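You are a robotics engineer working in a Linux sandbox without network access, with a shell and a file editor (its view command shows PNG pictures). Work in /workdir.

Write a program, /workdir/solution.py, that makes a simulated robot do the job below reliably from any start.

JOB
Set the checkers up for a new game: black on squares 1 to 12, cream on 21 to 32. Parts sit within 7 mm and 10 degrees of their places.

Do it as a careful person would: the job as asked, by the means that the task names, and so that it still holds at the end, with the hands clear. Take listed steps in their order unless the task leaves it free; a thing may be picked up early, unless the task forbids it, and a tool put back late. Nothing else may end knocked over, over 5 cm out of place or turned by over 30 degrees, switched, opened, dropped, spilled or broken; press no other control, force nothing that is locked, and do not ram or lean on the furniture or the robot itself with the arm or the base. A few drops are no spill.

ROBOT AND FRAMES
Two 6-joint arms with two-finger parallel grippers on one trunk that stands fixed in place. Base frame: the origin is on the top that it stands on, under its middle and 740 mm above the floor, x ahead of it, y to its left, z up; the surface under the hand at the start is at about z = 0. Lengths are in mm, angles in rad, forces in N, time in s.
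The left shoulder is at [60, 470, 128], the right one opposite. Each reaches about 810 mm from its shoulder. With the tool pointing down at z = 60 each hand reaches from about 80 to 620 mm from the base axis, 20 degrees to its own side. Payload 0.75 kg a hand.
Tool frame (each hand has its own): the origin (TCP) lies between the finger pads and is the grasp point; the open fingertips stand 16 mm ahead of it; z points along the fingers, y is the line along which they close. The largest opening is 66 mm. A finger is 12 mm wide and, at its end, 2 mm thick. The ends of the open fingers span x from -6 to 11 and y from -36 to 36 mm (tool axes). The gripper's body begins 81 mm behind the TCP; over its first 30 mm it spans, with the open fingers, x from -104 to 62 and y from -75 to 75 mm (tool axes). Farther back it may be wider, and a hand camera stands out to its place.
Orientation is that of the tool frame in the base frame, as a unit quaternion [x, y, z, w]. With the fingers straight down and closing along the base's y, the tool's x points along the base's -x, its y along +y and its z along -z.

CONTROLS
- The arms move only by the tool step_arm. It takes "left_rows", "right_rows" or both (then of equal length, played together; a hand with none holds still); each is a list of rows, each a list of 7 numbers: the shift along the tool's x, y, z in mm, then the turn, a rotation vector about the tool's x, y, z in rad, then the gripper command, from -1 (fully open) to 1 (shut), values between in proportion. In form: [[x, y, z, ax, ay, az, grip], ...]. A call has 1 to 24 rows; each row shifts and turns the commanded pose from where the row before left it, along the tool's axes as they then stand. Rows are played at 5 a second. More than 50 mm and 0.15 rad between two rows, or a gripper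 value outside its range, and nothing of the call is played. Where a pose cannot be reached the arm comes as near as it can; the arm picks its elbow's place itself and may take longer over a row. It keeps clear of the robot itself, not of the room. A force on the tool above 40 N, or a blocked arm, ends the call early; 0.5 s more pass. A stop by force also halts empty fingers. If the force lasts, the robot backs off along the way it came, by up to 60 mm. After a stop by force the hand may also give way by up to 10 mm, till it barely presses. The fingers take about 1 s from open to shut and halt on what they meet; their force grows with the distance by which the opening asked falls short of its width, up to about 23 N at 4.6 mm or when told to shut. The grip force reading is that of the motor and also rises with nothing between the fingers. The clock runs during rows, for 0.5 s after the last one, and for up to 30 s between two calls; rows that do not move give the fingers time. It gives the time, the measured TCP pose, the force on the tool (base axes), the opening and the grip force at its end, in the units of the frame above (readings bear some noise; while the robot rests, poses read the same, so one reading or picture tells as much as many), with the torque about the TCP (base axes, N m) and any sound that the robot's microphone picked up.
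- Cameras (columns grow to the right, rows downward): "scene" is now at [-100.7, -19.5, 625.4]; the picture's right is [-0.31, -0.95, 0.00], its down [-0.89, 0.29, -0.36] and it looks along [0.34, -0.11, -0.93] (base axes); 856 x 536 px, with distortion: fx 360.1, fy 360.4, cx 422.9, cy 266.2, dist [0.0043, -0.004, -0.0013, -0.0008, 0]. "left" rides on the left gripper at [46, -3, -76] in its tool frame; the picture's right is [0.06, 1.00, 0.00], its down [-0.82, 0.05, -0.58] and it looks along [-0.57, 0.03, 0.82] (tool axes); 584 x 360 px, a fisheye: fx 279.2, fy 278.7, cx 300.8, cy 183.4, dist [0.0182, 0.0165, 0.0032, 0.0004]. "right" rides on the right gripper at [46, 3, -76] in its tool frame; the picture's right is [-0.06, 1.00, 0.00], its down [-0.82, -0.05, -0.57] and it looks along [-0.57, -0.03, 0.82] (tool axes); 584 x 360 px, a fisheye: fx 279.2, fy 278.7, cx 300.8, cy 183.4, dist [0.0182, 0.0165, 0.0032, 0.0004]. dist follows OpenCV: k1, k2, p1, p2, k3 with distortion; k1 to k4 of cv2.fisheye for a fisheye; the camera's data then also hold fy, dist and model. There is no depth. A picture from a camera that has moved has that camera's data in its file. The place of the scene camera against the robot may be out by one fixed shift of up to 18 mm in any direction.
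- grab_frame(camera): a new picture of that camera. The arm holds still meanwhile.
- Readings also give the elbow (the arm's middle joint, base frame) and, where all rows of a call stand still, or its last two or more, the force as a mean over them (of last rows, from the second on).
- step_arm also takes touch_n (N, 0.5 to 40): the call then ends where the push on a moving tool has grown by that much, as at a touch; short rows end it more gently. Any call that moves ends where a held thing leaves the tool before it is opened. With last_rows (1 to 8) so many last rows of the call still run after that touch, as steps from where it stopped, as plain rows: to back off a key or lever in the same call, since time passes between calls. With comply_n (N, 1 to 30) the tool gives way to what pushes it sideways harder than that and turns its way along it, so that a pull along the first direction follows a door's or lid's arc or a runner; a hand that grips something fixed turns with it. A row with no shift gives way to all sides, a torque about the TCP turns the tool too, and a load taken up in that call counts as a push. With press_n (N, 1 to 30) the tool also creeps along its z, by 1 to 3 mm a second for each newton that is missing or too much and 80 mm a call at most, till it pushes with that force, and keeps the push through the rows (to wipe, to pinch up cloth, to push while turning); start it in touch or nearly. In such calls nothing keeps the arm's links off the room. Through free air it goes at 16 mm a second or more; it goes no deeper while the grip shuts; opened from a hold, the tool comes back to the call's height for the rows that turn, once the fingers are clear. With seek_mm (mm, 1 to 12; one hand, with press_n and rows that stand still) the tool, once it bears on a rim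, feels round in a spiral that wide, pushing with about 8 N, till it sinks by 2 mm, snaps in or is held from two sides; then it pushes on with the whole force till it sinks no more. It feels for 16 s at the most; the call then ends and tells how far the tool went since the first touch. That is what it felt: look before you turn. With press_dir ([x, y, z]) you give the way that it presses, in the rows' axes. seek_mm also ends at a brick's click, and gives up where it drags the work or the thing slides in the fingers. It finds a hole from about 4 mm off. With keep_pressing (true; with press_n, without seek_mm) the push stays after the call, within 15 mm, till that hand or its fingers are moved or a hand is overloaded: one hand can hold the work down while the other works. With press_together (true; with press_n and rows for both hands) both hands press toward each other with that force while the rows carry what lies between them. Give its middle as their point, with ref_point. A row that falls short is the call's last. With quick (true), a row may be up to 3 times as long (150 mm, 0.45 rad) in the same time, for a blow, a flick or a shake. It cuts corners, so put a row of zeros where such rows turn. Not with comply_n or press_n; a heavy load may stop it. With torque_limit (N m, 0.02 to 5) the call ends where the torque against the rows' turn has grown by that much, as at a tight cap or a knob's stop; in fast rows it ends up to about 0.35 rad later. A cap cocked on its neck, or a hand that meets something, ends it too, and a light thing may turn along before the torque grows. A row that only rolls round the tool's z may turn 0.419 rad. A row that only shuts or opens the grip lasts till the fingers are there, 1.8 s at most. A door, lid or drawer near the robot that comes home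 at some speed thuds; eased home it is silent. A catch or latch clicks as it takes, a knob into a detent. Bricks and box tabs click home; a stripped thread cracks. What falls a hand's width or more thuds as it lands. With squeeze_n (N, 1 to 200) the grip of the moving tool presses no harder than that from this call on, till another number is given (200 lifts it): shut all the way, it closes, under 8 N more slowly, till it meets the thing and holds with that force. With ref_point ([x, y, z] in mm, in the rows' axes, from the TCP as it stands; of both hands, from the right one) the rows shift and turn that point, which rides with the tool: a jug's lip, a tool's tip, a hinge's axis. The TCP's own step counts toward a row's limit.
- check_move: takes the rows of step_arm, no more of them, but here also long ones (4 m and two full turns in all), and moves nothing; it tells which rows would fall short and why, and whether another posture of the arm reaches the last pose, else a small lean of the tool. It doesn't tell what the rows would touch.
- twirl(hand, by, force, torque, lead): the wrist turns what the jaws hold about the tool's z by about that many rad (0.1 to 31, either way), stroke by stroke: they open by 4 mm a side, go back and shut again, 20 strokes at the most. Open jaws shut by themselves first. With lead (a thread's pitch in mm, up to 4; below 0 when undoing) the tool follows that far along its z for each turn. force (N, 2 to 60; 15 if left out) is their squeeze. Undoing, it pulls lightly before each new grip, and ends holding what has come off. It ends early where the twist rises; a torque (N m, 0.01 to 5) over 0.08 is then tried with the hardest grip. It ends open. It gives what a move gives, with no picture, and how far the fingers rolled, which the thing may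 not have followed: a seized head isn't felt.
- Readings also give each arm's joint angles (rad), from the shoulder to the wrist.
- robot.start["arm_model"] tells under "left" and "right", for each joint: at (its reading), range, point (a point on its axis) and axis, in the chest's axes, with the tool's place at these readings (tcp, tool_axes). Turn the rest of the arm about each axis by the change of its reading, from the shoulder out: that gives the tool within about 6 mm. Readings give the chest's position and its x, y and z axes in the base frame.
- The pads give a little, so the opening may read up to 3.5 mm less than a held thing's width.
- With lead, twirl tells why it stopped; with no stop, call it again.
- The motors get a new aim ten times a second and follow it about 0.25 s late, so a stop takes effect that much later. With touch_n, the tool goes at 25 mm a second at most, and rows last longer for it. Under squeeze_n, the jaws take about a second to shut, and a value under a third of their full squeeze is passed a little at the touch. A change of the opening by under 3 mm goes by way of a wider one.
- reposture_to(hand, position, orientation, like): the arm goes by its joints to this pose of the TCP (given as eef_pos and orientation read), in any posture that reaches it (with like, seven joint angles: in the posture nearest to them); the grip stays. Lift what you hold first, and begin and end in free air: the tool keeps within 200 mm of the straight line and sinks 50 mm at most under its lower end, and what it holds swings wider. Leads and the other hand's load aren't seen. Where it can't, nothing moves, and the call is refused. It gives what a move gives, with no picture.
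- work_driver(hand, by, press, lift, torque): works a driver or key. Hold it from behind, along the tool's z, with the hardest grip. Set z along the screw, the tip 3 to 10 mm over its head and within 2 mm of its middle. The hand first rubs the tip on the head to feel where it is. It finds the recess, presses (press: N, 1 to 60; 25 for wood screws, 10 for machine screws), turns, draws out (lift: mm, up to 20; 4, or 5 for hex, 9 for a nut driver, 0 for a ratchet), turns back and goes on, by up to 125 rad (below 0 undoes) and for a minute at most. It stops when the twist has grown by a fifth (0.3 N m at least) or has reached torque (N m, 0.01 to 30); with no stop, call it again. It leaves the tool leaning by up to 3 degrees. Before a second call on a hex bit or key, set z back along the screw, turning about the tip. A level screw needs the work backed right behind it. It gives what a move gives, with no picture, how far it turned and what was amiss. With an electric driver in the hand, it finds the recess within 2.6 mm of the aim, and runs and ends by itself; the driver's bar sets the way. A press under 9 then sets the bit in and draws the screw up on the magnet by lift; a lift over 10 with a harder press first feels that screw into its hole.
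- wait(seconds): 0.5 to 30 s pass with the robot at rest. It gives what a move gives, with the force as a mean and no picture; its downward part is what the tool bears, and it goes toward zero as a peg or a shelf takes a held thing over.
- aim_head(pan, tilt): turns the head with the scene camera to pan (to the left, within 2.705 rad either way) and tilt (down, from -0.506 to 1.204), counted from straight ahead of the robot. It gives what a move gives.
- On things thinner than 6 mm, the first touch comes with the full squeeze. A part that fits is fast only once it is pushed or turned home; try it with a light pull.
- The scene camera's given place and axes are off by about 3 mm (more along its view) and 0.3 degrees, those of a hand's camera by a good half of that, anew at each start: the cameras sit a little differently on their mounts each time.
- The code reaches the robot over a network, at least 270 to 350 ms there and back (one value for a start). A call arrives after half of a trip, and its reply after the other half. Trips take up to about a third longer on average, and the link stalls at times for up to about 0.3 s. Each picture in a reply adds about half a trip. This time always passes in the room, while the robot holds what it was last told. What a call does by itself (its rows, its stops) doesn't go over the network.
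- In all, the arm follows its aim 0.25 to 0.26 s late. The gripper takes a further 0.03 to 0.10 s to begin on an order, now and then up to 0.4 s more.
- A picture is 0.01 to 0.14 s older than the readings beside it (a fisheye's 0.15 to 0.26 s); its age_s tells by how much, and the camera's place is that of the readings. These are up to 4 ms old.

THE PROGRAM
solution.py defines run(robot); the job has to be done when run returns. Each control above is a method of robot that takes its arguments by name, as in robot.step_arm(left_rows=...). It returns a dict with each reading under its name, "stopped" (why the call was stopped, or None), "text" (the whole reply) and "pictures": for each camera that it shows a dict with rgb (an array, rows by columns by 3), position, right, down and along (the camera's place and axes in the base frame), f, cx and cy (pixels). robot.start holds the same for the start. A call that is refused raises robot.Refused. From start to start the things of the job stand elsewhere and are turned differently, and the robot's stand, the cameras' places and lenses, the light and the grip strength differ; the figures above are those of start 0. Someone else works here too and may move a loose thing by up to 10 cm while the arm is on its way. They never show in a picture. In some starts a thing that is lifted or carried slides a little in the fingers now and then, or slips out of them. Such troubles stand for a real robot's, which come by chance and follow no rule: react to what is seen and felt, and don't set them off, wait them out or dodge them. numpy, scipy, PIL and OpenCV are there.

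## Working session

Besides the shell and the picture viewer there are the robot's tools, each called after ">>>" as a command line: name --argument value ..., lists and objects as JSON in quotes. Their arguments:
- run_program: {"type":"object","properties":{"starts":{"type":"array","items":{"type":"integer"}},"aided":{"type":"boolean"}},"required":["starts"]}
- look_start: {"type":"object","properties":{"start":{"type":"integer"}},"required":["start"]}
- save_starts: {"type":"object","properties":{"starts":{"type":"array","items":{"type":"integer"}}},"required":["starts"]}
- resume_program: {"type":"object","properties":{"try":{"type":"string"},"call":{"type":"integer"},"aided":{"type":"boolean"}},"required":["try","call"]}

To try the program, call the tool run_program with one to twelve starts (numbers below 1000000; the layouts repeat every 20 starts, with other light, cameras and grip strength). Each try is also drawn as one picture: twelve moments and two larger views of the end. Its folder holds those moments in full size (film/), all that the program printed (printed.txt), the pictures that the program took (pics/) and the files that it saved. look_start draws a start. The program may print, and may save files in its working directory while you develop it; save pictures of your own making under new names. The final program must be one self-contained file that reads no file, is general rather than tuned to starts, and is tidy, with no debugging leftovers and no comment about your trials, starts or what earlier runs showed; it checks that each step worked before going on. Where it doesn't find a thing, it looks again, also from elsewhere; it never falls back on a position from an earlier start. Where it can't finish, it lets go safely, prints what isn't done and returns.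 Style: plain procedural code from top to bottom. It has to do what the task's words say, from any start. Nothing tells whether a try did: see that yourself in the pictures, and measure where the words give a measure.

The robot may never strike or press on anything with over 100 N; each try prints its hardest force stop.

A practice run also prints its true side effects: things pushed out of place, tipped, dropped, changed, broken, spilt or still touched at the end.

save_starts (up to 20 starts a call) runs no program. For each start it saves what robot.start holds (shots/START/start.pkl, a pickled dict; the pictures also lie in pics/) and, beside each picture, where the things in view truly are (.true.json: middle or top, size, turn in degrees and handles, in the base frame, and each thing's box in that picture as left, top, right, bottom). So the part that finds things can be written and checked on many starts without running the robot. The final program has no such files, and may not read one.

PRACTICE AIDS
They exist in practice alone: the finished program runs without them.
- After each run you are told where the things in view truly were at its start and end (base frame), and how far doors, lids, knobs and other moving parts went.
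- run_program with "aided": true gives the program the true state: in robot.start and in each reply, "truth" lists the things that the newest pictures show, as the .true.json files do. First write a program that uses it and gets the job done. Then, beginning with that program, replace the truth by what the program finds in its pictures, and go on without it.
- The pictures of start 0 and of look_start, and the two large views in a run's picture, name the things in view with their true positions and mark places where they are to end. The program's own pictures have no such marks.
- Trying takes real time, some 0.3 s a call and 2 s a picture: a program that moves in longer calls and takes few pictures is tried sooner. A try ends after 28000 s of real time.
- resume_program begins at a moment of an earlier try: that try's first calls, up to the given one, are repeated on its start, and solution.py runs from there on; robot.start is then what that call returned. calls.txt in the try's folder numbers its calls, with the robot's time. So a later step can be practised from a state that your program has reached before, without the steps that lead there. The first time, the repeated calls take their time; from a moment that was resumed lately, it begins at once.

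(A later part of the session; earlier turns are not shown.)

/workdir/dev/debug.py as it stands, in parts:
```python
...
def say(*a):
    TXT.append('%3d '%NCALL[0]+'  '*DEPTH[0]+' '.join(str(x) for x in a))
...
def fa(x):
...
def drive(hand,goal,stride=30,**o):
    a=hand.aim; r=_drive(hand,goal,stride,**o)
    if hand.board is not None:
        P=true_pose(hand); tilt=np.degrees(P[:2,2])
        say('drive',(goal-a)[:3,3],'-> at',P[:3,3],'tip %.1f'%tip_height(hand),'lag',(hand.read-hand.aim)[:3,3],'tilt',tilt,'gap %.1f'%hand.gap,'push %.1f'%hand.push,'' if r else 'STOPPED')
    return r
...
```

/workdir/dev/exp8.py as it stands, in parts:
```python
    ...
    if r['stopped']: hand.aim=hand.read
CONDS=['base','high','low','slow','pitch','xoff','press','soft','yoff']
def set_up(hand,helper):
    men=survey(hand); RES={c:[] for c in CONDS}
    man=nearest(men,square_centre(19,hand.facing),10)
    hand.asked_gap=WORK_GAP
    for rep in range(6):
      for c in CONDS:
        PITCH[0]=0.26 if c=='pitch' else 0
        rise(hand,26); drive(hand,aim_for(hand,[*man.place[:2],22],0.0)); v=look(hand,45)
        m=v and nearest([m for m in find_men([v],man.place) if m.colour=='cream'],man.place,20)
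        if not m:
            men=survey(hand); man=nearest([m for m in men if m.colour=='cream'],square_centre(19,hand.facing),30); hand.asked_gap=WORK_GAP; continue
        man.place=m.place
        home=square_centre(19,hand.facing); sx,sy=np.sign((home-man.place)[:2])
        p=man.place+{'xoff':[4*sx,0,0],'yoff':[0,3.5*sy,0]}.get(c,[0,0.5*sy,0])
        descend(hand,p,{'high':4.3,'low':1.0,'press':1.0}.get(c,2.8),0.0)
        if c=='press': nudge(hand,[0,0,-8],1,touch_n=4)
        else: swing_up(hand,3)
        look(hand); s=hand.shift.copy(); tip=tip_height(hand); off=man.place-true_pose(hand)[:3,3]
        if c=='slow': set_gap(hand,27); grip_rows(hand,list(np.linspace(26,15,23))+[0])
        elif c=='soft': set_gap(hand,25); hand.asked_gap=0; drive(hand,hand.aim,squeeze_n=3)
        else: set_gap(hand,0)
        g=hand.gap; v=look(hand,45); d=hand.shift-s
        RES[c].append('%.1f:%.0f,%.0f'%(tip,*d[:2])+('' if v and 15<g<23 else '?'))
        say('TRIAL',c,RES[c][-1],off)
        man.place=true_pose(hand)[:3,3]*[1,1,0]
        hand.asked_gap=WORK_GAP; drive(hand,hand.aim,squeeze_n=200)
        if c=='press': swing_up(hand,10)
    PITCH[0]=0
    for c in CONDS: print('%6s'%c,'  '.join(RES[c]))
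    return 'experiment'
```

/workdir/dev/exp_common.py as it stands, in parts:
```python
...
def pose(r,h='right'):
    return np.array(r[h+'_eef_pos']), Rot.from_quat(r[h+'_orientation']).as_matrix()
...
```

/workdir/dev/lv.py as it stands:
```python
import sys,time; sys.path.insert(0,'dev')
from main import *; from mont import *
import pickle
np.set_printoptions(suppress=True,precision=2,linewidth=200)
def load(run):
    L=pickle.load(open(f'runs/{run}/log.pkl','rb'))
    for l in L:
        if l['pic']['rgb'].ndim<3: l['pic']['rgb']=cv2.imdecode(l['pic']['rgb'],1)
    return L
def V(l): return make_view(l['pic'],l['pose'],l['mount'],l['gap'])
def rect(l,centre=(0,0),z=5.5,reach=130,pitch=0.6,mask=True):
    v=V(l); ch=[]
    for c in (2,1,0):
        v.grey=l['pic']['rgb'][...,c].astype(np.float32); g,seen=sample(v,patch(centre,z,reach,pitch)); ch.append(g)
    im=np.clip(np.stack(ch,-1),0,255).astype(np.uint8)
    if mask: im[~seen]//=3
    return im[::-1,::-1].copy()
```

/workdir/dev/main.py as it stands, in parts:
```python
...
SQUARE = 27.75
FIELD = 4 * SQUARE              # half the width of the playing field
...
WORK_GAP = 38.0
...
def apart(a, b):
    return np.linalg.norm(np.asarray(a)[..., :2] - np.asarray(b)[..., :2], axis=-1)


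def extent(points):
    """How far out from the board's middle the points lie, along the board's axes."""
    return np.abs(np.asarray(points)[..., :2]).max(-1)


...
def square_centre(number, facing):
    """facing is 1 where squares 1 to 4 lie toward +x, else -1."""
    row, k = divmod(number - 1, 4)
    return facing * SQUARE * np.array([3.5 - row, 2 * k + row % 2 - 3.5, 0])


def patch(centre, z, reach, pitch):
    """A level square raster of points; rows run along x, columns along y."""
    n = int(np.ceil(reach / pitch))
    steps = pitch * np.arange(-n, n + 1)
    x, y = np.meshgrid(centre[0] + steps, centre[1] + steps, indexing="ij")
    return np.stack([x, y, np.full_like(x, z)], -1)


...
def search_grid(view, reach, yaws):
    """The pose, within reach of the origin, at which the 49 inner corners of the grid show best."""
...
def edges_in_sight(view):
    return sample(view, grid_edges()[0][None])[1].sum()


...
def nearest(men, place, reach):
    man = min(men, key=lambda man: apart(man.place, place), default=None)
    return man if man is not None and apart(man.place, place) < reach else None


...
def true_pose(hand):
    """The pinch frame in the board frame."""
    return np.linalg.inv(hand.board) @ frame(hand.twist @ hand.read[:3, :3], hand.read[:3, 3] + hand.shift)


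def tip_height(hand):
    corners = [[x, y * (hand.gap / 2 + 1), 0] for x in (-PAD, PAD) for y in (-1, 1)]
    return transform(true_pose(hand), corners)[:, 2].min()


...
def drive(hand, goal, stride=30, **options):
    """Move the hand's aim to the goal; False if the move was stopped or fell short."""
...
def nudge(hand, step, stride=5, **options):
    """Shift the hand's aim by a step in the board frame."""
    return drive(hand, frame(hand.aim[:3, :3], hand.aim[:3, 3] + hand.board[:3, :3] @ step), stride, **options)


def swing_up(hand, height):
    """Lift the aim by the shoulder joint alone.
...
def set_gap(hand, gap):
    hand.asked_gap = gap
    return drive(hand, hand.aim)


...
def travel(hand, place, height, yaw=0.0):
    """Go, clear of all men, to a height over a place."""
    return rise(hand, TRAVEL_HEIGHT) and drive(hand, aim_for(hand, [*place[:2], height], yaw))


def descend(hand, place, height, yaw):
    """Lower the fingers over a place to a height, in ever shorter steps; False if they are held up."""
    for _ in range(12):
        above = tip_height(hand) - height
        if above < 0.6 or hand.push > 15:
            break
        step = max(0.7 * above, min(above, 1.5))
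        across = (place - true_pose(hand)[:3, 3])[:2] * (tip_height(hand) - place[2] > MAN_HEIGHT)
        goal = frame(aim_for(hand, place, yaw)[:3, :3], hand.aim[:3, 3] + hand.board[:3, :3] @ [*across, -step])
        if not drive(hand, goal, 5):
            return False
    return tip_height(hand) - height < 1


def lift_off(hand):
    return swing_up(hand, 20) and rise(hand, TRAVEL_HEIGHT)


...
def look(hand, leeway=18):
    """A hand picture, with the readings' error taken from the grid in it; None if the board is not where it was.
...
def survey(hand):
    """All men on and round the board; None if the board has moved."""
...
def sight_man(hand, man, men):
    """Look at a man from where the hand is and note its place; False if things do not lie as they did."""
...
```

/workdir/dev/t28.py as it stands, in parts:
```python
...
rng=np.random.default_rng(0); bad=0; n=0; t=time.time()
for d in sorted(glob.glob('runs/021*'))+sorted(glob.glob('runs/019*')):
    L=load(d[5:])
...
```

>>> run_program --starts '[44,3]'

```text
start 44: the program ran to its end; ended at 989 s after 705 calls; force stops 0; side effects: none; picture: runs/023_start44/film.png
truly, at the start (base frame, mm): checker middle [351.0, -262.0, 21.0], turned 4.0 degrees; checker middle [351.0, -206.0, 21.0], turned -68.0 degrees; checker middle [351.0, -151.0, 21.0], turned -33.0 degrees; checker middle [351.0, -95.0, 21.0], turned -170.0 degrees; checker middle [323.0, -179.0, 21.0], turned -28.0 degrees; checker middle [323.0, -123.0, 21.0], turned 18.0 degrees; checker middle [324.0, -68.0, 21.0], turned 91.0 degrees; checker middle [156.0, -234.0, 21.0], turned 104.0 degrees; checker middle [157.0, -179.0, 21.0], turned -132.0 degrees; checker middle [158.0, -123.0, 21.0], turned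 -86.0 degrees; checker middle [158.0, -68.0, 21.0], turned -5.0 degrees; checker middle [184.0, -262.0, 21.0], turned -61.0 degrees; checker middle [184.0, -151.0, 21.0], turned -107.0 degrees; checker middle [212.0, -179.0, 21.0], turned -17.0 degrees; checker middle [214.0, -68.0, 21.0], turned -79.0 degrees; checker middle [270.0, -234.0, 21.0], turned -128.0 degrees
truly, at the end (base frame, mm): checker middle [377.0, -235.0, 21.0], turned 10.0 degrees; checker middle [371.0, -180.0, 21.0], turned -62.0 degrees; checker middle [366.0, -125.0, 21.0], turned -26.0 degrees; checker middle [359.0, -70.0, 21.0], turned -164.0 degrees; checker middle [341.0, -156.0, 21.0], turned -21.0 degrees; checker middle [335.0, -101.0, 21.0], turned 24.0 degrees; checker middle [329.0, -45.0, 21.0], turned 97.0 degrees; checker middle [180.0, -228.0, 21.0], turned 110.0 degrees; checker middle [176.0, -173.0, 21.0], turned -126.0 degrees; checker middle [170.0, -118.0, 21.0], turned -79.0 degrees; checker middle [164.0, -63.0, 21.0], turned 1.0 degrees; checker middle [210.0, -253.0, 21.0], turned -55.0 degrees; checker middle [199.0, -143.0, 21.0], turned -101.0 degrees; checker middle [218.0, -177.0, 21.0], turned -11.0 degrees; checker middle [220.0, -57.0, 21.0], turned -73.0 degrees; checker middle [294.0, -216.0, 21.0], turned -122.0 degrees
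  base 2.2:-0,-0  2.0:-1,-10  2.6:1,3  1.8:1,2  1.3:-2,-5  2.2:1,-1
  high 2.7:-0,-13  2.2:-2,-4  3.1:2,6  3.2:1,1  4.2:-0,-3  4.1:0,4
   low 0.1:-1,4  0.1:0,3  0.5:2,6  0.1:-0,-2  1.0:-1,-0  0.4:-0,-2
  slow 1.8:-2,-4  1.6:-1,-1  2.1:-1,-2  1.9:-0,0  2.6:-1,-4  2.4:2,4
 pitch 2.3:-3,0  2.3:-0,-2  2.3:2,6  1.7:-6,-5  2.5:-2,4  2.1:-0,3
  xoff 1.8:1,4  1.6:2,6  2.6:3,5  1.0:3,2  1.3:4,6  1.4:1,2
 press 0.1:-5,-3  0.1:0,5  0.1:-1,-4  0.1:-0,3  0.1:2,0  0.1:-1,1
  soft 2.9:-1,-2  1.6:0,0  2.3:-1,-1  1.9:-1,-1  2.0:-0,-4  1.5:2,2
  yoff 1.9:-0,-2  0.1:0,2  2.3:-13,-28  3.0:-0,-3  1.7:-0,3  1.3:0,9
Not done: experiment.
calls 705 surveys 1 picks 0 fails 0 cpu 63

start 3: the program ran to its end; ended at 1005 s after 704 calls; force stops 0; side effects: none; picture: runs/023_start3/film.png
truly, at the start (base frame, mm): checker middle [351.0, -262.0, 21.0], turned 4.0 degrees; checker middle [351.0, -206.0, 21.0], turned -68.0 degrees; checker middle [351.0, -151.0, 21.0], turned -33.0 degrees; checker middle [351.0, -95.0, 21.0], turned -170.0 degrees; checker middle [323.0, -179.0, 21.0], turned -28.0 degrees; checker middle [323.0, -123.0, 21.0], turned 18.0 degrees; checker middle [324.0, -68.0, 21.0], turned 91.0 degrees; checker middle [156.0, -234.0, 21.0], turned 104.0 degrees; checker middle [157.0, -179.0, 21.0], turned -132.0 degrees; checker middle [158.0, -123.0, 21.0], turned -86.0 degrees; checker middle [158.0, -68.0, 21.0], turned -5.0 degrees; checker middle [184.0, -262.0, 21.0], turned -61.0 degrees; checker middle [184.0, -151.0, 21.0], turned -107.0 degrees; checker middle [212.0, -179.0, 21.0], turned -17.0 degrees; checker middle [214.0, -68.0, 21.0], turned -79.0 degrees; checker middle [270.0, -234.0, 21.0], turned -128.0 degrees
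truly, at the end (base frame, mm): checker middle [353.0, -313.0, 21.0], turned 12.0 degrees; checker middle [346.0, -258.0, 21.0], turned -60.0 degrees; checker middle [340.0, -203.0, 21.0], turned -25.0 degrees; checker middle [332.0, -148.0, 21.0], turned -163.0 degrees; checker middle [315.0, -234.0, 21.0], turned -20.0 degrees; checker middle [308.0, -179.0, 21.0], turned 25.0 degrees; checker middle [302.0, -124.0, 21.0], turned 99.0 degrees; checker middle [157.0, -310.0, 21.0], turned 111.0 degrees; checker middle [151.0, -255.0, 21.0], turned -124.0 degrees; checker middle [144.0, -200.0, 21.0], turned -78.0 degrees; checker middle [137.0, -145.0, 21.0], turned 2.0 degrees; checker middle [187.0, -334.0, 21.0], turned -54.0 degrees; checker middle [173.0, -224.0, 21.0], turned -99.0 degrees; checker middle [205.0, -248.0, 21.0], turned -9.0 degrees; checker middle [193.0, -138.0, 21.0], turned -72.0 degrees; checker middle [270.0, -295.0, 21.0], turned -121.0 degrees
  base 2.1:0,6  2.0:-0,-2  1.7:-1,6  4.2:-0,20  3.0:-0,-0  2.7:0,2
  high 2.1:-1,0  4.6:-0,3  3.3:1,6  3.5:0,2  4.1:-1,-14  4.3:1,-0
   low 0.6:-3,-16  0.6:-1,3  0.6:-1,-6  2.2:-0,6  0.3:-0,-1  2.2:0,4
  slow 2.9:8,21  3.0:2,-1  3.1:1,2  2.6:-0,0  3.2:2,5  1.8:2,-1
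 pitch 2.0:-0,4  1.3:-2,4  2.2:0,4  2.7:-0,-5  2.4:1,-0  2.7:-1,-6
  xoff 2.6:1,5  2.8:0,5  2.8:0,3  3.0:-1,-1  1.9:-1,-2  2.5:-0,-9
 press 0.2:-0,-3  0.1:4,4  0.1:1,-7  2.2:1,5  0.2:-0,-2  0.1:-1,-3
  soft 2.6:0,-3  2.7:2,3  2.5:0,2  1.7:9,7?  3.0:0,1  2.6:-1,0
  yoff 2.4:1,10  2.3:-0,10  1.4:1,10  2.7:1,2  3.0:1,8  2.2:-1,-2
Not done: experiment.
calls 704 surveys 1 picks 0 fails 0 cpu 61
```

```bash
cd /workdir; cat > dev/exp9.py <<'E'

def set_up(hand,helper):
    men=survey(hand); say(fa(men))
    free=[p for p in patch((0,0),0,60,4).reshape(-1,3) if all(apart(m.place,p)>32 for m in men)]
    p=min(free,key=lambda p:np.hypot(*p[:2])); print(p)
    for press,d in ((4,[0,20,0]),(8,[0,-20,0]),(14,[0,20,0]),(8,[20,0,0]),(8,[-20,0,0]),(20,[0,-20,0])):
        hand.asked_gap=10
        travel(hand,p,25); look(hand,45); descend(hand,p,3,0.0); look(hand); s=hand.shift.copy(); r0=hand.read[:3,3].copy()
        nudge(hand,[0,0,-8],1,touch_n=3)
        nudge(hand,d,2,press_n=press); f=hand.push
        mv=hand.read[:3,3]-r0
        hand.aim=hand.read if False else hand.aim
        look(hand,45)
        print(press,d,'hand moved',mv,'board moved',s-hand.shift,'push',f,'tip %.1f'%tip_height(hand),'lag',(hand.read-hand.aim)[:3,3])
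        swing_up(hand,20); lift_off(hand)
    # drag by a gripped man
    man=nearest(men,square_centre(19,hand.facing),10)
    for d in ([0,-10,0],[0,10,0]):
        hand.asked_gap=WORK_GAP
        travel(hand,man.place,25); look(hand,45); sight_man(hand,man,men); descend(hand,man.place,2.5,0.0); set_gap(hand,0); look(hand,45); s=hand.shift.copy(); r0=hand.read[:3,3].copy()
        nudge(hand,d,2); mv=hand.read[:3,3]-r0; look(hand,45)
        print('man',d,'hand moved',mv,'board moved',s-hand.shift,'push',hand.push)
        man.place=true_pose(hand)[:3,3]*[1,1,0]; set_gap(hand,WORK_GAP); lift_off(hand)
    return 'experiment'
E
cat dev/main.py dev/debug.py dev/exp9.py > solution.py
```

```text
(no output)
```

>>> run_program --starts '[44]'

```text
start 44: the program ran to its end; ended at 189 s after 128 calls; force stops 0; side effects: none; picture: runs/024_start44/film.png
truly, at the start (base frame, mm): checker middle [351.0, -262.0, 21.0], turned 4.0 degrees; checker middle [351.0, -206.0, 21.0], turned -68.0 degrees; checker middle [351.0, -151.0, 21.0], turned -33.0 degrees; checker middle [351.0, -95.0, 21.0], turned -170.0 degrees; checker middle [323.0, -179.0, 21.0], turned -28.0 degrees; checker middle [323.0, -123.0, 21.0], turned 18.0 degrees; checker middle [324.0, -68.0, 21.0], turned 91.0 degrees; checker middle [156.0, -234.0, 21.0], turned 104.0 degrees; checker middle [157.0, -179.0, 21.0], turned -132.0 degrees; checker middle [158.0, -123.0, 21.0], turned -86.0 degrees; checker middle [158.0, -68.0, 21.0], turned -5.0 degrees; checker middle [184.0, -262.0, 21.0], turned -61.0 degrees; checker middle [184.0, -151.0, 21.0], turned -107.0 degrees; checker middle [212.0, -179.0, 21.0], turned -17.0 degrees; checker middle [214.0, -68.0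, 21.0], turned -79.0 degrees; checker middle [270.0, -234.0, 21.0], turned -128.0 degrees
truly, at the end (base frame, mm): checker middle [357.0, -253.0, 21.0], turned 4.0 degrees; checker middle [358.0, -198.0, 21.0], turned -68.0 degrees; checker middle [359.0, -143.0, 21.0], turned -33.0 degrees; checker middle [359.0, -87.0, 21.0], turned -171.0 degrees; checker middle [331.0, -170.0, 21.0], turned -28.0 degrees; checker middle [331.0, -115.0, 21.0], turned 17.0 degrees; checker middle [332.0, -59.0, 21.0], turned 91.0 degrees; checker middle [163.0, -224.0, 21.0], turned 103.0 degrees; checker middle [165.0, -169.0, 21.0], turned -132.0 degrees; checker middle [166.0, -113.0, 21.0], turned -86.0 degrees; checker middle [166.0, -58.0, 21.0], turned -6.0 degrees; checker middle [190.0, -252.0, 21.0], turned -62.0 degrees; checker middle [191.0, -141.0, 21.0], turned -107.0 degrees; checker middle [220.0, -169.0, 21.0], turned -17.0 degrees; checker middle [222.0, -58.0, 21.0], turned -80.0 degrees; checker middle [277.0, -225.0, 21.0], turned -129.0 degrees
[-16 -32   0]
4 [0, 20, 0] hand moved [ 0.4 15.1 -2.4] board moved [ 0.9  4.  -0.3] push 3.4 tip 0.1 lag [ 0.8 -4.9 -0.6]
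8 [0, -20, 0] hand moved [-1.9 -9.8 -2.5] board moved [-0.3 -4.3  0.4] push 10.4 tip 0.0 lag [-1.1 10.4  0.1]
14 [0, 20, 0] hand moved [ 3.5 15.3 -3.4] board moved [ 4.3 13.2 -0.4] push 15.6 tip 0.0 lag [ 4.1 -3.4 -0.6]
8 [20, 0, 0] hand moved [12.8  1.4 -2.5] board moved [10.9  1.4 -0.3] push 9.9 tip 0.0 lag [-6.8  1.4 -0.4]
8 [-20, 0, 0] hand moved [-10.5   1.3  -2.9] board moved [-9.   1.8 -0.1] push 10.6 tip 0.0 lag [10.   1.6 -0.2]
20 [0, -20, 0] hand moved [ 1.2  1.4 -1.4] board moved [0.2 0.9 0.1] push 22.2 tip 0.0 lag [ 0.3 20.3  0.4]
man [0, -10, 0] hand moved [-0.7 -6.2  0.1] board moved [ 0.1 -0.1  0.2] push 4.2
man [0, 10, 0] hand moved [ 1.1  9.4 -0.2] board moved [ 0.   0.2 -0.2] push 2.6
Not done: experiment.
calls 128 surveys 1 picks 0 fails 0 cpu 17
```

```bash
cd /workdir; python - <<'E'
s=open('dev/exp8.py').read()
s=s.replace("CONDS=['base','high','low','slow','pitch','xoff','press','soft','yoff']","CONDS=['p10','p10n','p18n','soft','softp']")
s=s.replace("range(6)","range(11)")
s=s.replace("{'high':4.3,'low':1.0,'press':1.0}.get(c,2.8),0.0)","2.8,0.0)")
s=s.replace("""        if c=='press': nudge(hand,[0,0,-8],1,touch_n=4)
        else: swing_up(hand,3)
""","""        if c!='p10': set_gap(hand,27)
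        if c=='soft': swing_up(hand,3)
        else: nudge(hand,[0,0,-24],1,touch_n={'p18n':16}.get(c,9))
        pu=hand.push
""")
s=s.replace("""        elif c=='soft': set_gap(hand,25); hand.asked_gap=0""","""        elif c[:4]=='soft': hand.asked_gap=0""")
s=s.replace("'%.1f:%.0f,%.0f'%(tip,*d[:2])","'%.0fN:%.0f,%.0f'%(pu,*d[:2])")
s=s.replace("""        hand.asked_gap=WORK_GAP; drive(hand,hand.aim,squeeze_n=200)
        if c=='press': swing_up(hand,10)
""","""        if c!='soft': swing_up(hand,8)
        hand.asked_gap=WORK_GAP; drive(hand,hand.aim,squeeze_n=200)
        swing_up(hand,15)
""")
open('dev/exp10.py','w').write(s)
E
cat dev/main.py dev/debug.py dev/exp10.py > solution.py
```

```text
(no output)
```

>>> run_program --starts '[44,3]'

```text
start 44: the program ran to its end; ended at 1153 s after 830 calls; force stops 1, the hardest at 40 N; side effects: none; picture: runs/025_start44/film.png
truly, at the start (base frame, mm): checker middle [351.0, -262.0, 21.0], turned 4.0 degrees; checker middle [351.0, -206.0, 21.0], turned -68.0 degrees; checker middle [351.0, -151.0, 21.0], turned -33.0 degrees; checker middle [351.0, -95.0, 21.0], turned -170.0 degrees; checker middle [323.0, -179.0, 21.0], turned -28.0 degrees; checker middle [323.0, -123.0, 21.0], turned 18.0 degrees; checker middle [324.0, -68.0, 21.0], turned 91.0 degrees; checker middle [156.0, -234.0, 21.0], turned 104.0 degrees; checker middle [157.0, -179.0, 21.0], turned -132.0 degrees; checker middle [158.0, -123.0, 21.0], turned -86.0 degrees; checker middle [158.0, -68.0, 21.0], turned -5.0 degrees; checker middle [184.0, -262.0, 21.0], turned -61.0 degrees; checker middle [184.0, -151.0, 21.0], turned -107.0 degrees; checker middle [212.0, -179.0, 21.0], turned -17.0 degrees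; checker middle [214.0, -68.0, 21.0], turned -79.0 degrees; checker middle [270.0, -234.0, 21.0], turned -128.0 degrees
truly, at the end (base frame, mm): checker middle [365.0, -275.0, 21.0], turned 8.0 degrees; checker middle [362.0, -220.0, 21.0], turned -64.0 degrees; checker middle [359.0, -164.0, 21.0], turned -29.0 degrees; checker middle [355.0, -109.0, 21.0], turned -166.0 degrees; checker middle [332.0, -194.0, 21.0], turned -24.0 degrees; checker middle [329.0, -138.0, 21.0], turned 22.0 degrees; checker middle [326.0, -83.0, 21.0], turned 95.0 degrees; checker middle [169.0, -260.0, 21.0], turned 108.0 degrees; checker middle [167.0, -205.0, 21.0], turned -128.0 degrees; checker middle [164.0, -149.0, 21.0], turned -82.0 degrees; checker middle [160.0, -94.0, 21.0], turned -2.0 degrees; checker middle [198.0, -285.0, 21.0], turned -58.0 degrees; checker middle [191.0, -175.0, 21.0], turned -103.0 degrees; checker middle [222.0, -201.0, 21.0], turned -13.0 degrees; checker middle [216.0, -90.0, 21.0], turned -75.0 degrees; checker middle [283.0, -252.0, 21.0], turned -124.0 degrees
   p10 3N:-0,-0  -1N:-0,-0  2N:-0,4  -0N:-1,1  2N:2,9  1N:0,-6  1N:-0,0  -1N:-1,1  2N:0,0  -0N:-0,3  -0N:0,2
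  p10n 3N:-0,-3  -1N:-1,-1  3N:-1,-1  -1N:-1,-2  0N:-0,1  0N:0,0  2N:-0,2  4N:-0,-1  -1N:1,7  0N:-1,-4  -0N:-0,1
  p18n -0N:2,3  -0N:-4,-7  -2N:1,1  -1N:1,2  2N:-0,0  3N:-1,-5  0N:-1,-2  -1N:-0,-3  -0N:-1,-3  4N:-0,2  4N:0,2
  soft 1N:-0,-0  -0N:-1,1  -1N:-0,-0  1N:-0,-1  1N:-0,2  -0N:-0,-0  2N:-0,3  -1N:-0,1  1N:0,1  1N:-0,4  1N:1,-2
 softp -1N:-1,-1  3N:0,-1  0N:-0,2  3N:2,6  1N:-1,0  0N:-1,-1  3N:-0,1  -1N:-1,4  3N:-0,-1  -1N:0,-2  1N:-0,-0
Not done: experiment.
calls 830 surveys 1 picks 0 fails 0 cpu 61

start 3: the program ran to its end; ended at 1139 s after 833 calls; force stops 0; side effects: none; picture: runs/025_start3/film.png
truly, at the start (base frame, mm): checker middle [351.0, -262.0, 21.0], turned 4.0 degrees; checker middle [351.0, -206.0, 21.0], turned -68.0 degrees; checker middle [351.0, -151.0, 21.0], turned -33.0 degrees; checker middle [351.0, -95.0, 21.0], turned -170.0 degrees; checker middle [323.0, -179.0, 21.0], turned -28.0 degrees; checker middle [323.0, -123.0, 21.0], turned 18.0 degrees; checker middle [324.0, -68.0, 21.0], turned 91.0 degrees; checker middle [156.0, -234.0, 21.0], turned 104.0 degrees; checker middle [157.0, -179.0, 21.0], turned -132.0 degrees; checker middle [158.0, -123.0, 21.0], turned -86.0 degrees; checker middle [158.0, -68.0, 21.0], turned -5.0 degrees; checker middle [184.0, -262.0, 21.0], turned -61.0 degrees; checker middle [184.0, -151.0, 21.0], turned -107.0 degrees; checker middle [212.0, -179.0, 21.0], turned -17.0 degrees; checker middle [214.0, -68.0, 21.0], turned -79.0 degrees; checker middle [270.0, -234.0, 21.0], turned -128.0 degrees
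truly, at the end (base frame, mm): checker middle [375.0, -251.0, 21.0], turned 13.0 degrees; checker middle [366.0, -196.0, 21.0], turned -59.0 degrees; checker middle [358.0, -142.0, 21.0], turned -24.0 degrees; checker middle [349.0, -87.0, 21.0], turned -161.0 degrees; checker middle [335.0, -173.0, 21.0], turned -19.0 degrees; checker middle [326.0, -119.0, 21.0], turned 27.0 degrees; checker middle [318.0, -64.0, 21.0], turned 100.0 degrees; checker middle [179.0, -254.0, 21.0], turned 113.0 degrees; checker middle [171.0, -199.0, 21.0], turned -123.0 degrees; checker middle [163.0, -144.0, 21.0], turned -77.0 degrees; checker middle [154.0, -90.0, 21.0], turned 4.0 degrees; checker middle [210.0, -277.0, 21.0], turned -52.0 degrees; checker middle [193.0, -168.0, 21.0], turned -98.0 degrees; checker middle [224.0, -198.0, 21.0], turned -7.0 degrees; checker middle [210.0, -81.0, 21.0], turned -70.0 degrees; checker middle [291.0, -236.0, 21.0], turned -119.0 degrees
   p10 1N:0,2  -0N:6,-10  -0N:-2,-8  1N:-0,5  -0N:-2,-0  -2N:-1,1  -0N:4,0  0N:0,2  1N:1,4  -0N:3,3  1N:0,2
  p10n 1N:-0,-2  0N:0,7  1N:1,4  -1N:1,4  -1N:1,4  -0N:0,5  -0N:-0,1  2N:-0,-1  -0N:1,-6  2N:-1,4  0N:-0,-4
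  p18n 3N:-0,6  2N:-0,-1  -2N:-4,2  -1N:-11,-14  -0N:1,4  -2N:2,1  -0N:1,-9  1N:-1,-1  0N:0,1  0N:1,5  -0N:-1,-2
  soft -1N:-0,3  -1N:0,1  -1N:-1,2  1N:-0,0  1N:-0,-1  0N:-0,4  -1N:-0,3  -0N:-0,-1  1N:-1,2  0N:-1,-5  0N:-1,0
 softp -0N:-1,-3  -1N:0,1  0N:0,1  -0N:0,-0  2N:-0,1  -0N:0,-1  -1N:0,1  -0N:0,-1  2N:1,2  0N:-1,-3  0N:1,3
Not done: experiment.
calls 833 surveys 1 picks 0 fails 0 cpu 64
```

```bash
cd /workdir; grep -n -B12 -A4 "stopped:.*\(40\|force\)" runs/025_start44/trace.txt | grep -v "changed by as much" | cut -c1-190 | tail -32; echo; grep -n -B7 "TRIAL soft.*?" runs/023_start3/trace.txt | cut -c1-190
```

```text
1029-783 drive [ 2.   3.4 15.1] -> at [-20.   18.7  17.8] tip 16.9 lag [-1.7 -2.8 -5.8] tilt [1.3 2.1] gap 37.6 push -3.4 
1030-784 drive [0.  0.  2.5] -> at [-20.5  17.9  19.9] tip 19.0 lag [-2.3 -3.6 -6.1] tilt [1.5 2.1] gap 37.6 push -4.1 
1031-785 drive [-3.8 -6.1 -4. ] -> at [-24.1  11.7  22.3] tip 22.1 lag [-2.  -3.7  0.3] tilt [-0.4 -0.2] gap 37.6 push -0.5 
1032-786 look #163  n 168 at [-24.5  12.3  22.2] tip 22.1 dshift [-0.6  0.4 -0. ] twist [-1.4  2.2 -4.4]
1033-786 find_men [-22.1  15.4   0. ] = [c(-41.5,-10.6,0|0.78,0.45) c(-22.7,15.7,0|0.73,0.40) c(-69.8,16.6,0|0.36,0.23)]
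1034-786 > descend  [-22.7  15.2   0. ] 2.80 0.00
1035-787   drive [  1.9   2.8 -13.5] -> at [-22.7  15.6  10.1] tip 10.0 lag [-1.8 -3.1  1.6] tilt [-0.5 -0.3] gap 37.6 push 1.5 
1036-788   drive [ 0.  -0.5 -5. ] -> at [-21.3  17.9   6.8] tip 6.8 lag [-0.4 -0.3  3.4] tilt [-0.3  0. ] gap 37.6 push 2.4 
1037-789   drive [-1.4 -2.8 -2.8] -> at [-22.9  15.8   3.2] tip 3.2 lag [-0.6  0.4  2.6] tilt [-0.3  0. ] gap 37.6 push 2.1 
1038-789 < descend  = True
1039-790 drive [0. 0. 0.] -> at [-23.   15.4   2.8] tip 2.8 lag [-0.8 -0.1  2.2] tilt [-0.5 -0.1] gap 26.6 push 2.7 
1041-791 drive [  0.   0. -24.] -> at [-22.1  17.    0.4] tip 0.4 lag [0. 0. 0.] tilt [-0.1  0.2] gap 27.4 push 3.6 STOPPED
1042-792 look #164  n 134 at [-21.5  16.3   0.1] tip 0.1 dshift [ 0.4 -0.5  0. ] twist [-1.4  2.1 -4.5]
1043-793 drive [0. 0. 0.] -> at [-21.6  16.7   0.6] tip 0.6 lag [0.1 0.2 0.2] tilt [-0.1  0.2] gap 20.0 push 0.3 
1044-794 look #165  n 121 at [-21.   18.7   0.3] tip 0.2 dshift [0.5 2.3 0. ] twist [-1.4  2.1 -4.6]
--
1067-812 drive [0.  0.  8.9] -> at [-22.5  16.2  17.9] tip 17.4 lag [-2.4 -3.7 -8.1] tilt [0.7 1.3] gap 37.5 push -4.4 
1068-813 drive [-1.4 -3.2 -4. ] -> at [-22.9  14.9  21.5] tip 21.4 lag [-1.5 -1.8 -0.5] tilt [-0.   0.3] gap 37.5 push -0.5 
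1069-814 look #169  n 167 at [-23.   15.3  21.1] tip 20.9 dshift [-0.2  0.4 -0.1] twist [-1.4  2.2 -4.1]
1070-814 find_men [-21.4  16.8   0. ] = [c(-41.4,-10.6,0|0.78,0.46) c(-21.9,16.6,0|0.71,0.40)]
1071-814 > descend  [-21.9  16.1   0. ] 2.80 0.00
1072-815   drive [  1.1   0.8 -12.7] -> at [-20.9  19.2  12.4] tip 12.2 lag [-0.4  1.3  3.1] tilt [-0.   0.5] gap 37.5 push 2.6 
1073-816   drive [-1.  -3.1 -6.6] -> at [-21.1  17.2   6.2] tip 5.9 lag [0.4 2.4 3.5] tilt [-0.   0.7] gap 37.5 push 2.4 
1074-817   drive [-0.8 -1.1 -2.2] -> at [-21.5  16.4   4.1] tip 3.8 lag [0.8 2.7 3.6] tilt [0.1 0.7] gap 37.5 push 2.7 
1075-818   drive [ 0.  0. -1.] -> at [-21.6  16.2   3.8] tip 3.5 lag [0.7 2.5 4.3] tilt [-0.   0.7] gap 37.5 push 2.5 
1076-819   drive [ 0.   0.  -0.7] -> at [-21.8  16.3   2.7] tip 2.4 lag [0.5 2.6 3.9] tilt [0.1 0.7] gap 37.5 push 3.0 
1077-819 < descend  = True
1078-820 drive [0. 0. 0.] -> at [-21.8  15.7   2. ] tip 1.8 lag [0.5 2.  3.2] tilt [0.1 0.7] gap 26.4 push 1.9 
1080-821 drive [  0.   0. -24.] -> at [-21.8  15.5   0.5] tip 0.3 lag [0. 0. 0.] tilt [0.1 0.7] gap 26.2 push 0.7 STOPPED
1081-822 look #170  n 131 at [-21.8  14.9   0.3] tip 0.1 dshift [ 0.2 -0.1 -0.2] twist [-1.4  2.1 -4.2]
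1082-823 drive [0. 0. 0.] -> at [-22.4  13.3   0.4] tip 0.4 lag [-0.9 -2.   0.1] tilt [-0.   0.2] gap 20.7 push 0.1 
1083-824 look #171  n 121 at [-22.6  13.    0.4] tip 0.3 dshift [-0.3 -0.3  0.2] twist [-1.4  2.1 -4.1]

592-459   drive [-0.8 -2.6 -2.5] -> at [-15.3 107.3   2.9] tip 2.8 lag [-0.6  2.6  3. ] tilt [0.4 0.1] gap 37.5 push 2.6 
593-459 < descend  = True
594-460 drive [0.4 0.8 3. ] -> at [-15.1 106.8   2. ] tip 1.9 lag [-0.8  1.3 -0.9] tilt [0.4 0.2] gap 37.5 push 0.9 
595-461 look #110  n 97 at [-15.7 106.9   1.8] tip 1.7 dshift [-0.2 -0.  -0.2] twist [-1.2  0.6 -9.2]
596-462 drive [0. 0. 0.] -> at [-13.9 103.9   1.7] tip 1.7 lag [ 0.5 -1.6 -1. ] tilt [-0.   0.2] gap 26.9 push 0.1 
597-463 drive [0. 0. 0.] -> at [-13.8 104.1   1.7] tip 1.7 lag [ 0.6 -1.4 -1. ] tilt [-0.   0.2] gap 27.7 push 1.0 
598-464 look #111  n 80 at [ -5.5 111.4   1.8] tip 1.7 dshift [ 8.7  7.2 -0. ] twist [-1.2  0.9 -8.9]
599:464 TRIAL soft 1.7:9,7? [ 0.9  1.  -1.8]
```

```bash
cd /workdir; grep -h "stopped:" runs/025_start*/trace.txt | sed -E 's/^ *[0-9]+ +//; s/row [0-9]+/row N/; s/[0-9.]+ N/X N/' | sort | uniq -c | cut -c1-220; grep -B3 "TRIAL soft " runs/025_start3/trace.txt | grep drive | sed -E 's/.*(gap [0-9.]+).*/\1/' | tr '\n' ' '; python dev/sum.py 012 | cut -c1-200
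```

```text
     88 !! stopped: stopped in row N (right hand): the force on the tool changed by as much as was asked; the commanded pose now lies on the row's line, as far along as the tool got
      1 !! stopped: stopped in row N (right hand): the force on the tool passed its limit at X N (the readings are from after the stop); the commanded pose is now the measured one
gap 20.8 gap 20.7 gap 20.5 gap 20.7 gap 20.5 gap 20.6 gap 20.5 gap 20.9 gap 20.7 gap 20.5 gap 20.6 == runs/012_start3 ~~~~^^^^^^ |   File "solution.py", line 710, in set_up |     move = next_move(hand, men) |   File "solution.py", line 813, in next_move |     if NM[0]>7: raise RuntimeError('enough'
   211   < descend  = False
   211 < pick_up  = False
   kicks 1.5:9 1.2:4 1.0:2 0.9:6 1.4:3 2.9:1 | err 1.5 0.5 0.8 0.9 2.1 0.5
```

```bash
cd /workdir; python - <<'E'
s=open('dev/exp8.py').read()
s=s.replace("CONDS=['base','high','low','slow','pitch','xoff','press','soft','yoff']","CONDS=['38/3','27/3','38/1.5','27/1.5','27/6']")
s=s.replace("range(6)","range(12)")
a=s.index("        if c=='slow'"); b=s.index("        g=hand.gap")
s=s[:a]+"""        w,sq=map(float,c.split('/'))
        if w<38: set_gap(hand,w)
        hand.asked_gap=0; drive(hand,hand.aim,squeeze_n=sq)
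"""+s[b:]
s=s.replace("'%.1f:%.0f,%.0f'%(tip,*d[:2])","'%.0f,%.0f'%(*d[:2],)")
s=s.replace("        hand.asked_gap=WORK_GAP; drive(hand,hand.aim,squeeze_n=200)","        set_gap(hand,WORK_GAP)")
s=s.replace("    for c in CONDS: print('%6s'%c,'  '.join(RES[c]))","    for c in CONDS: print('%6s'%c,' '.join(RES[c]).replace('-0','0'))")
open('dev/exp11.py','w').write(s)
E
cat dev/main.py dev/debug.py dev/exp11.py > solution.py
```

```text
(no output)
```

>>> run_program --starts '[41,56]'

```text
start 41: the program ran to its end; ended at 1122 s after 780 calls; force stops 0; side effects: none; picture: runs/026_start41/film.png
truly, at the start (base frame, mm): checker middle [351.0, -262.0, 21.0], turned 4.0 degrees; checker middle [351.0, -206.0, 21.0], turned -68.0 degrees; checker middle [351.0, -151.0, 21.0], turned -33.0 degrees; checker middle [351.0, -95.0, 21.0], turned -170.0 degrees; checker middle [323.0, -179.0, 21.0], turned -28.0 degrees; checker middle [323.0, -123.0, 21.0], turned 18.0 degrees; checker middle [324.0, -68.0, 21.0], turned 91.0 degrees; checker middle [156.0, -234.0, 21.0], turned 104.0 degrees; checker middle [157.0, -179.0, 21.0], turned -132.0 degrees; checker middle [158.0, -123.0, 21.0], turned -86.0 degrees; checker middle [158.0, -68.0, 21.0], turned -5.0 degrees; checker middle [184.0, -262.0, 21.0], turned -61.0 degrees; checker middle [184.0, -151.0, 21.0], turned -107.0 degrees; checker middle [212.0, -179.0, 21.0], turned -17.0 degrees; checker middle [214.0, -68.0, 21.0], turned -79.0 degrees; checker middle [270.0, -234.0, 21.0], turned -128.0 degrees
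truly, at the end (base frame, mm): checker middle [366.0, -262.0, 21.0], turned 7.0 degrees; checker middle [364.0, -207.0, 21.0], turned -65.0 degrees; checker middle [362.0, -152.0, 21.0], turned -30.0 degrees; checker middle [359.0, -96.0, 21.0], turned -168.0 degrees; checker middle [335.0, -180.0, 21.0], turned -25.0 degrees; checker middle [333.0, -125.0, 21.0], turned 20.0 degrees; checker middle [331.0, -70.0, 21.0], turned 94.0 degrees; checker middle [170.0, -242.0, 21.0], turned 106.0 degrees; checker middle [169.0, -187.0, 21.0], turned -129.0 degrees; checker middle [167.0, -132.0, 21.0], turned -83.0 degrees; checker middle [165.0, -76.0, 21.0], turned -3.0 degrees; checker middle [199.0, -269.0, 21.0], turned -59.0 degrees; checker middle [194.0, -158.0, 21.0], turned -104.0 degrees; checker middle [221.0, -188.0, 21.0], turned -15.0 degrees; checker middle [221.0, -74.0, 21.0], turned -77.0 degrees; checker middle [284.0, -238.0, 21.0], turned -126.0 degrees
  38/3 0,1 -1,1 -1,0 0,1 0,1 1,1 0,-3 0,2 0,0 -1,4 1,1 -1,3
  27/3 -1,-1 0,1 -1,0 0,2 0,-2 -1,-1 -1,0 0,-2 0,2 -1,-2 -2,3 0,-1
38/1.5 -4,-4 0,0 2,6 10,-7 -1,0 2,1 0,1 -3,0 0,-1 -1,0 -1,0 -2,-3
27/1.5 0,-2 -1,-1 1,1 2,3 0,1 0,-3 0,-2 0,0 0,-1 0,-2 0,0 -3,1
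  27/6 0,-1 0,5 1,4 0,-3 -1,0 0,0 -1,2 0,0 0,-1 0,1 0,0 0,1
Not done: experiment.
calls 780 surveys 1 picks 0 fails 0 cpu 62

start 56: the program ran to its end; ended at 1120 s after 786 calls; force stops 0; side effects: none; picture: runs/026_start56/film.png
truly, at the start (base frame, mm): checker middle [451.0, -262.0, 21.0], turned 4.0 degrees; checker middle [451.0, -206.0, 21.0], turned -68.0 degrees; checker middle [451.0, -151.0, 21.0], turned -33.0 degrees; checker middle [451.0, -96.0, 21.0], turned -170.0 degrees; checker middle [423.0, -179.0, 21.0], turned -28.0 degrees; checker middle [423.0, -123.0, 21.0], turned 18.0 degrees; checker middle [424.0, -68.0, 21.0], turned 91.0 degrees; checker middle [256.0, -234.0, 21.0], turned 104.0 degrees; checker middle [257.0, -179.0, 21.0], turned -132.0 degrees; checker middle [258.0, -123.0, 21.0], turned -86.0 degrees; checker middle [258.0, -68.0, 21.0], turned -5.0 degrees; checker middle [284.0, -262.0, 21.0], turned -61.0 degrees; checker middle [284.0, -151.0, 21.0], turned -107.0 degrees; checker middle [312.0, -179.0, 21.0], turned -17.0 degrees; checker middle [314.0, -68.0, 21.0], turned -79.0 degrees; checker middle [370.0, -234.0, 21.0], turned -128.0 degrees
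truly, at the end (base frame, mm): checker middle [470.0, -256.0, 21.0], turned 10.0 degrees; checker middle [465.0, -201.0, 21.0], turned -62.0 degrees; checker middle [461.0, -146.0, 21.0], turned -27.0 degrees; checker middle [455.0, -90.0, 21.0], turned -165.0 degrees; checker middle [435.0, -176.0, 21.0], turned -22.0 degrees; checker middle [430.0, -121.0, 21.0], turned 23.0 degrees; checker middle [425.0, -65.0, 21.0], turned 97.0 degrees; checker middle [274.0, -246.0, 21.0], turned 109.0 degrees; checker middle [270.0, -191.0, 21.0], turned -126.0 degrees; checker middle [265.0, -135.0, 21.0], turned -80.0 degrees; checker middle [260.0, -80.0, 21.0], turned 0.0 degrees; checker middle [303.0, -271.0, 21.0], turned -56.0 degrees; checker middle [293.0, -161.0, 21.0], turned -102.0 degrees; checker middle [320.0, -189.0, 21.0], turned -11.0 degrees; checker middle [316.0, -75.0, 21.0], turned -74.0 degrees; checker middle [387.0, -236.0, 21.0], turned -123.0 degrees
  38/3 0,1 0,2 0,2 1,-2 0,0 -1,-4 -1,1 0,0 -1,-6 0,0 0,0 1,0
  27/3 1,-1 -1,4 -2,-4 0,-1 0,-1 0,-1 0,0 1,3 1,0 6,8 0,2 -4,-2
38/1.5 0,5 -1,-3 0,1 0,-1 1,4 0,-3 1,2 0,-1 0,-1 0,3 -2,-8 -1,0
27/1.5 0,1 -7,-4 1,-4 0,1 -3,3 2,0 0,-1 1,3 1,1 -1,-2 3,6 0,4
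  27/6 0,0 -1,2 -2,-5 -2,-2 1,4 2,1 0,-1 0,2 -3,-3 1,1 0,1 -1,0
Not done: experiment.
calls 786 surveys 1 picks 0 fails 0 cpu 61
```

```bash
cd /workdir; cat > dev/t30.py <<'E'
from lv import *
import glob,os
rng=np.random.default_rng(0)
n=[0,0]; fa=[0,0]; miss=[0,0]; t0=time.time()
for d in sorted(glob.glob('runs/022*')+glob.glob('runs/021*')+glob.glob('runs/019*')):
    run=os.path.basename(d)
    if not os.path.exists(d+'/log.pkl'): continue
    for i,l in enumerate(load(run)):
        v=V(l); pinch=(v.pose@np.linalg.inv(l['mount']))[:3,3]
        if not l['ok'] or edges_in_sight(v)<60 or pinch[2]>150: continue
        k=int(extent(pinch)>=FIELD+5); n[k]+=1
        r=np.round(search_grid(v,2.2*SQUARE,[0])[:2,3]/SQUARE)
        if r.any(): fa[k]+=1; print(run,i,'alarm',r,pinch,edges_in_sight(v))
        a=np.array([[2,0],[-2,0],[0,2],[0,-2],[1,1],[1,-1],[-1,1],[-1,-1]][rng.integers(8)])
        v.pose=v.pose.copy(); v.pose[:2,3]+=a*SQUARE
        r=np.round(search_grid(v,2.2*SQUARE,[0])[:2,3]/SQUARE)
        if not r.any() and edges_in_sight(v)>=60: miss[k]+=1; print(run,i,'   miss',a,pinch) if k==0 else 0
print(n,fa,miss,time.time()-t0)
E
python dev/t30.py | tail -60
```

```text
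019_start10 39    miss [1 1] [61.03 14.98 30.47]
019_start10 40    miss [2 0] [42.77 14.61  9.8 ]
019_start11 42    miss [2 0] [40.74 13.29  7.65]
019_start11 47    miss [ 1 -1] [ 40.96 -97.26   9.08]
019_start3 48    miss [2 0] [39.76 14.46  8.44]
019_start3 53    miss [-1 -1] [ 40.65 -97.39   8.58]
019_start5 73    miss [2 0] [ 41.51 -41.04   7.77]
021_start11 18    miss [ 1 -1] [-13.94 -99.15   9.04]
021_start14 32    miss [2 0] [ -13.24 -100.83    9.21]
021_start8 19    miss [-2  0] [-11.95 -96.87  27.04]
022_start41 14    miss [1 1] [61.5  10.54 30.97]
022_start41 20    miss [-1 -1] [ 40.64 -96.24   8.45]
022_start41 21    miss [-2  0] [ 42.45 -96.49  27.  ]
022_start41 35    miss [-1 -1] [ 68.9  -68.37   8.46]
022_start41 45    miss [1 1] [ 40.44 -40.91   7.77]
022_start42 45    miss [-1  1] [ 41.57 -41.08   8.27]
022_start42 63    miss [-1  1] [61.5  54.04 83.92]
022_start44 3    miss [-1  1] [63.74 52.68 82.88]
022_start44 14    miss [1 1] [61.25 13.49 29.51]
022_start44 20    miss [-1 -1] [ 41.12 -96.88   8.  ]
022_start44 29 alarm [ 0. -2.] [-43.92  47.17  24.02] 149
022_start44 30 alarm [ 0. -2.] [-68.1   68.8    8.36] 123
022_start44 31 alarm [ 0. -2.] [-68.6   70.16  17.99] 167
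022_start52 21    miss [ 1 -1] [ 41.03 -97.84   8.42]
022_start52 46    miss [1 1] [ 40.79 -42.37   8.04]
022_start56 26    miss [1 1] [41.37 69.69  8.84]
022_start56 36    miss [-1 -1] [ 67.44 -69.61   7.42]
[1028, 41] [3, 0] [24, 2] 62.45195722579956
```

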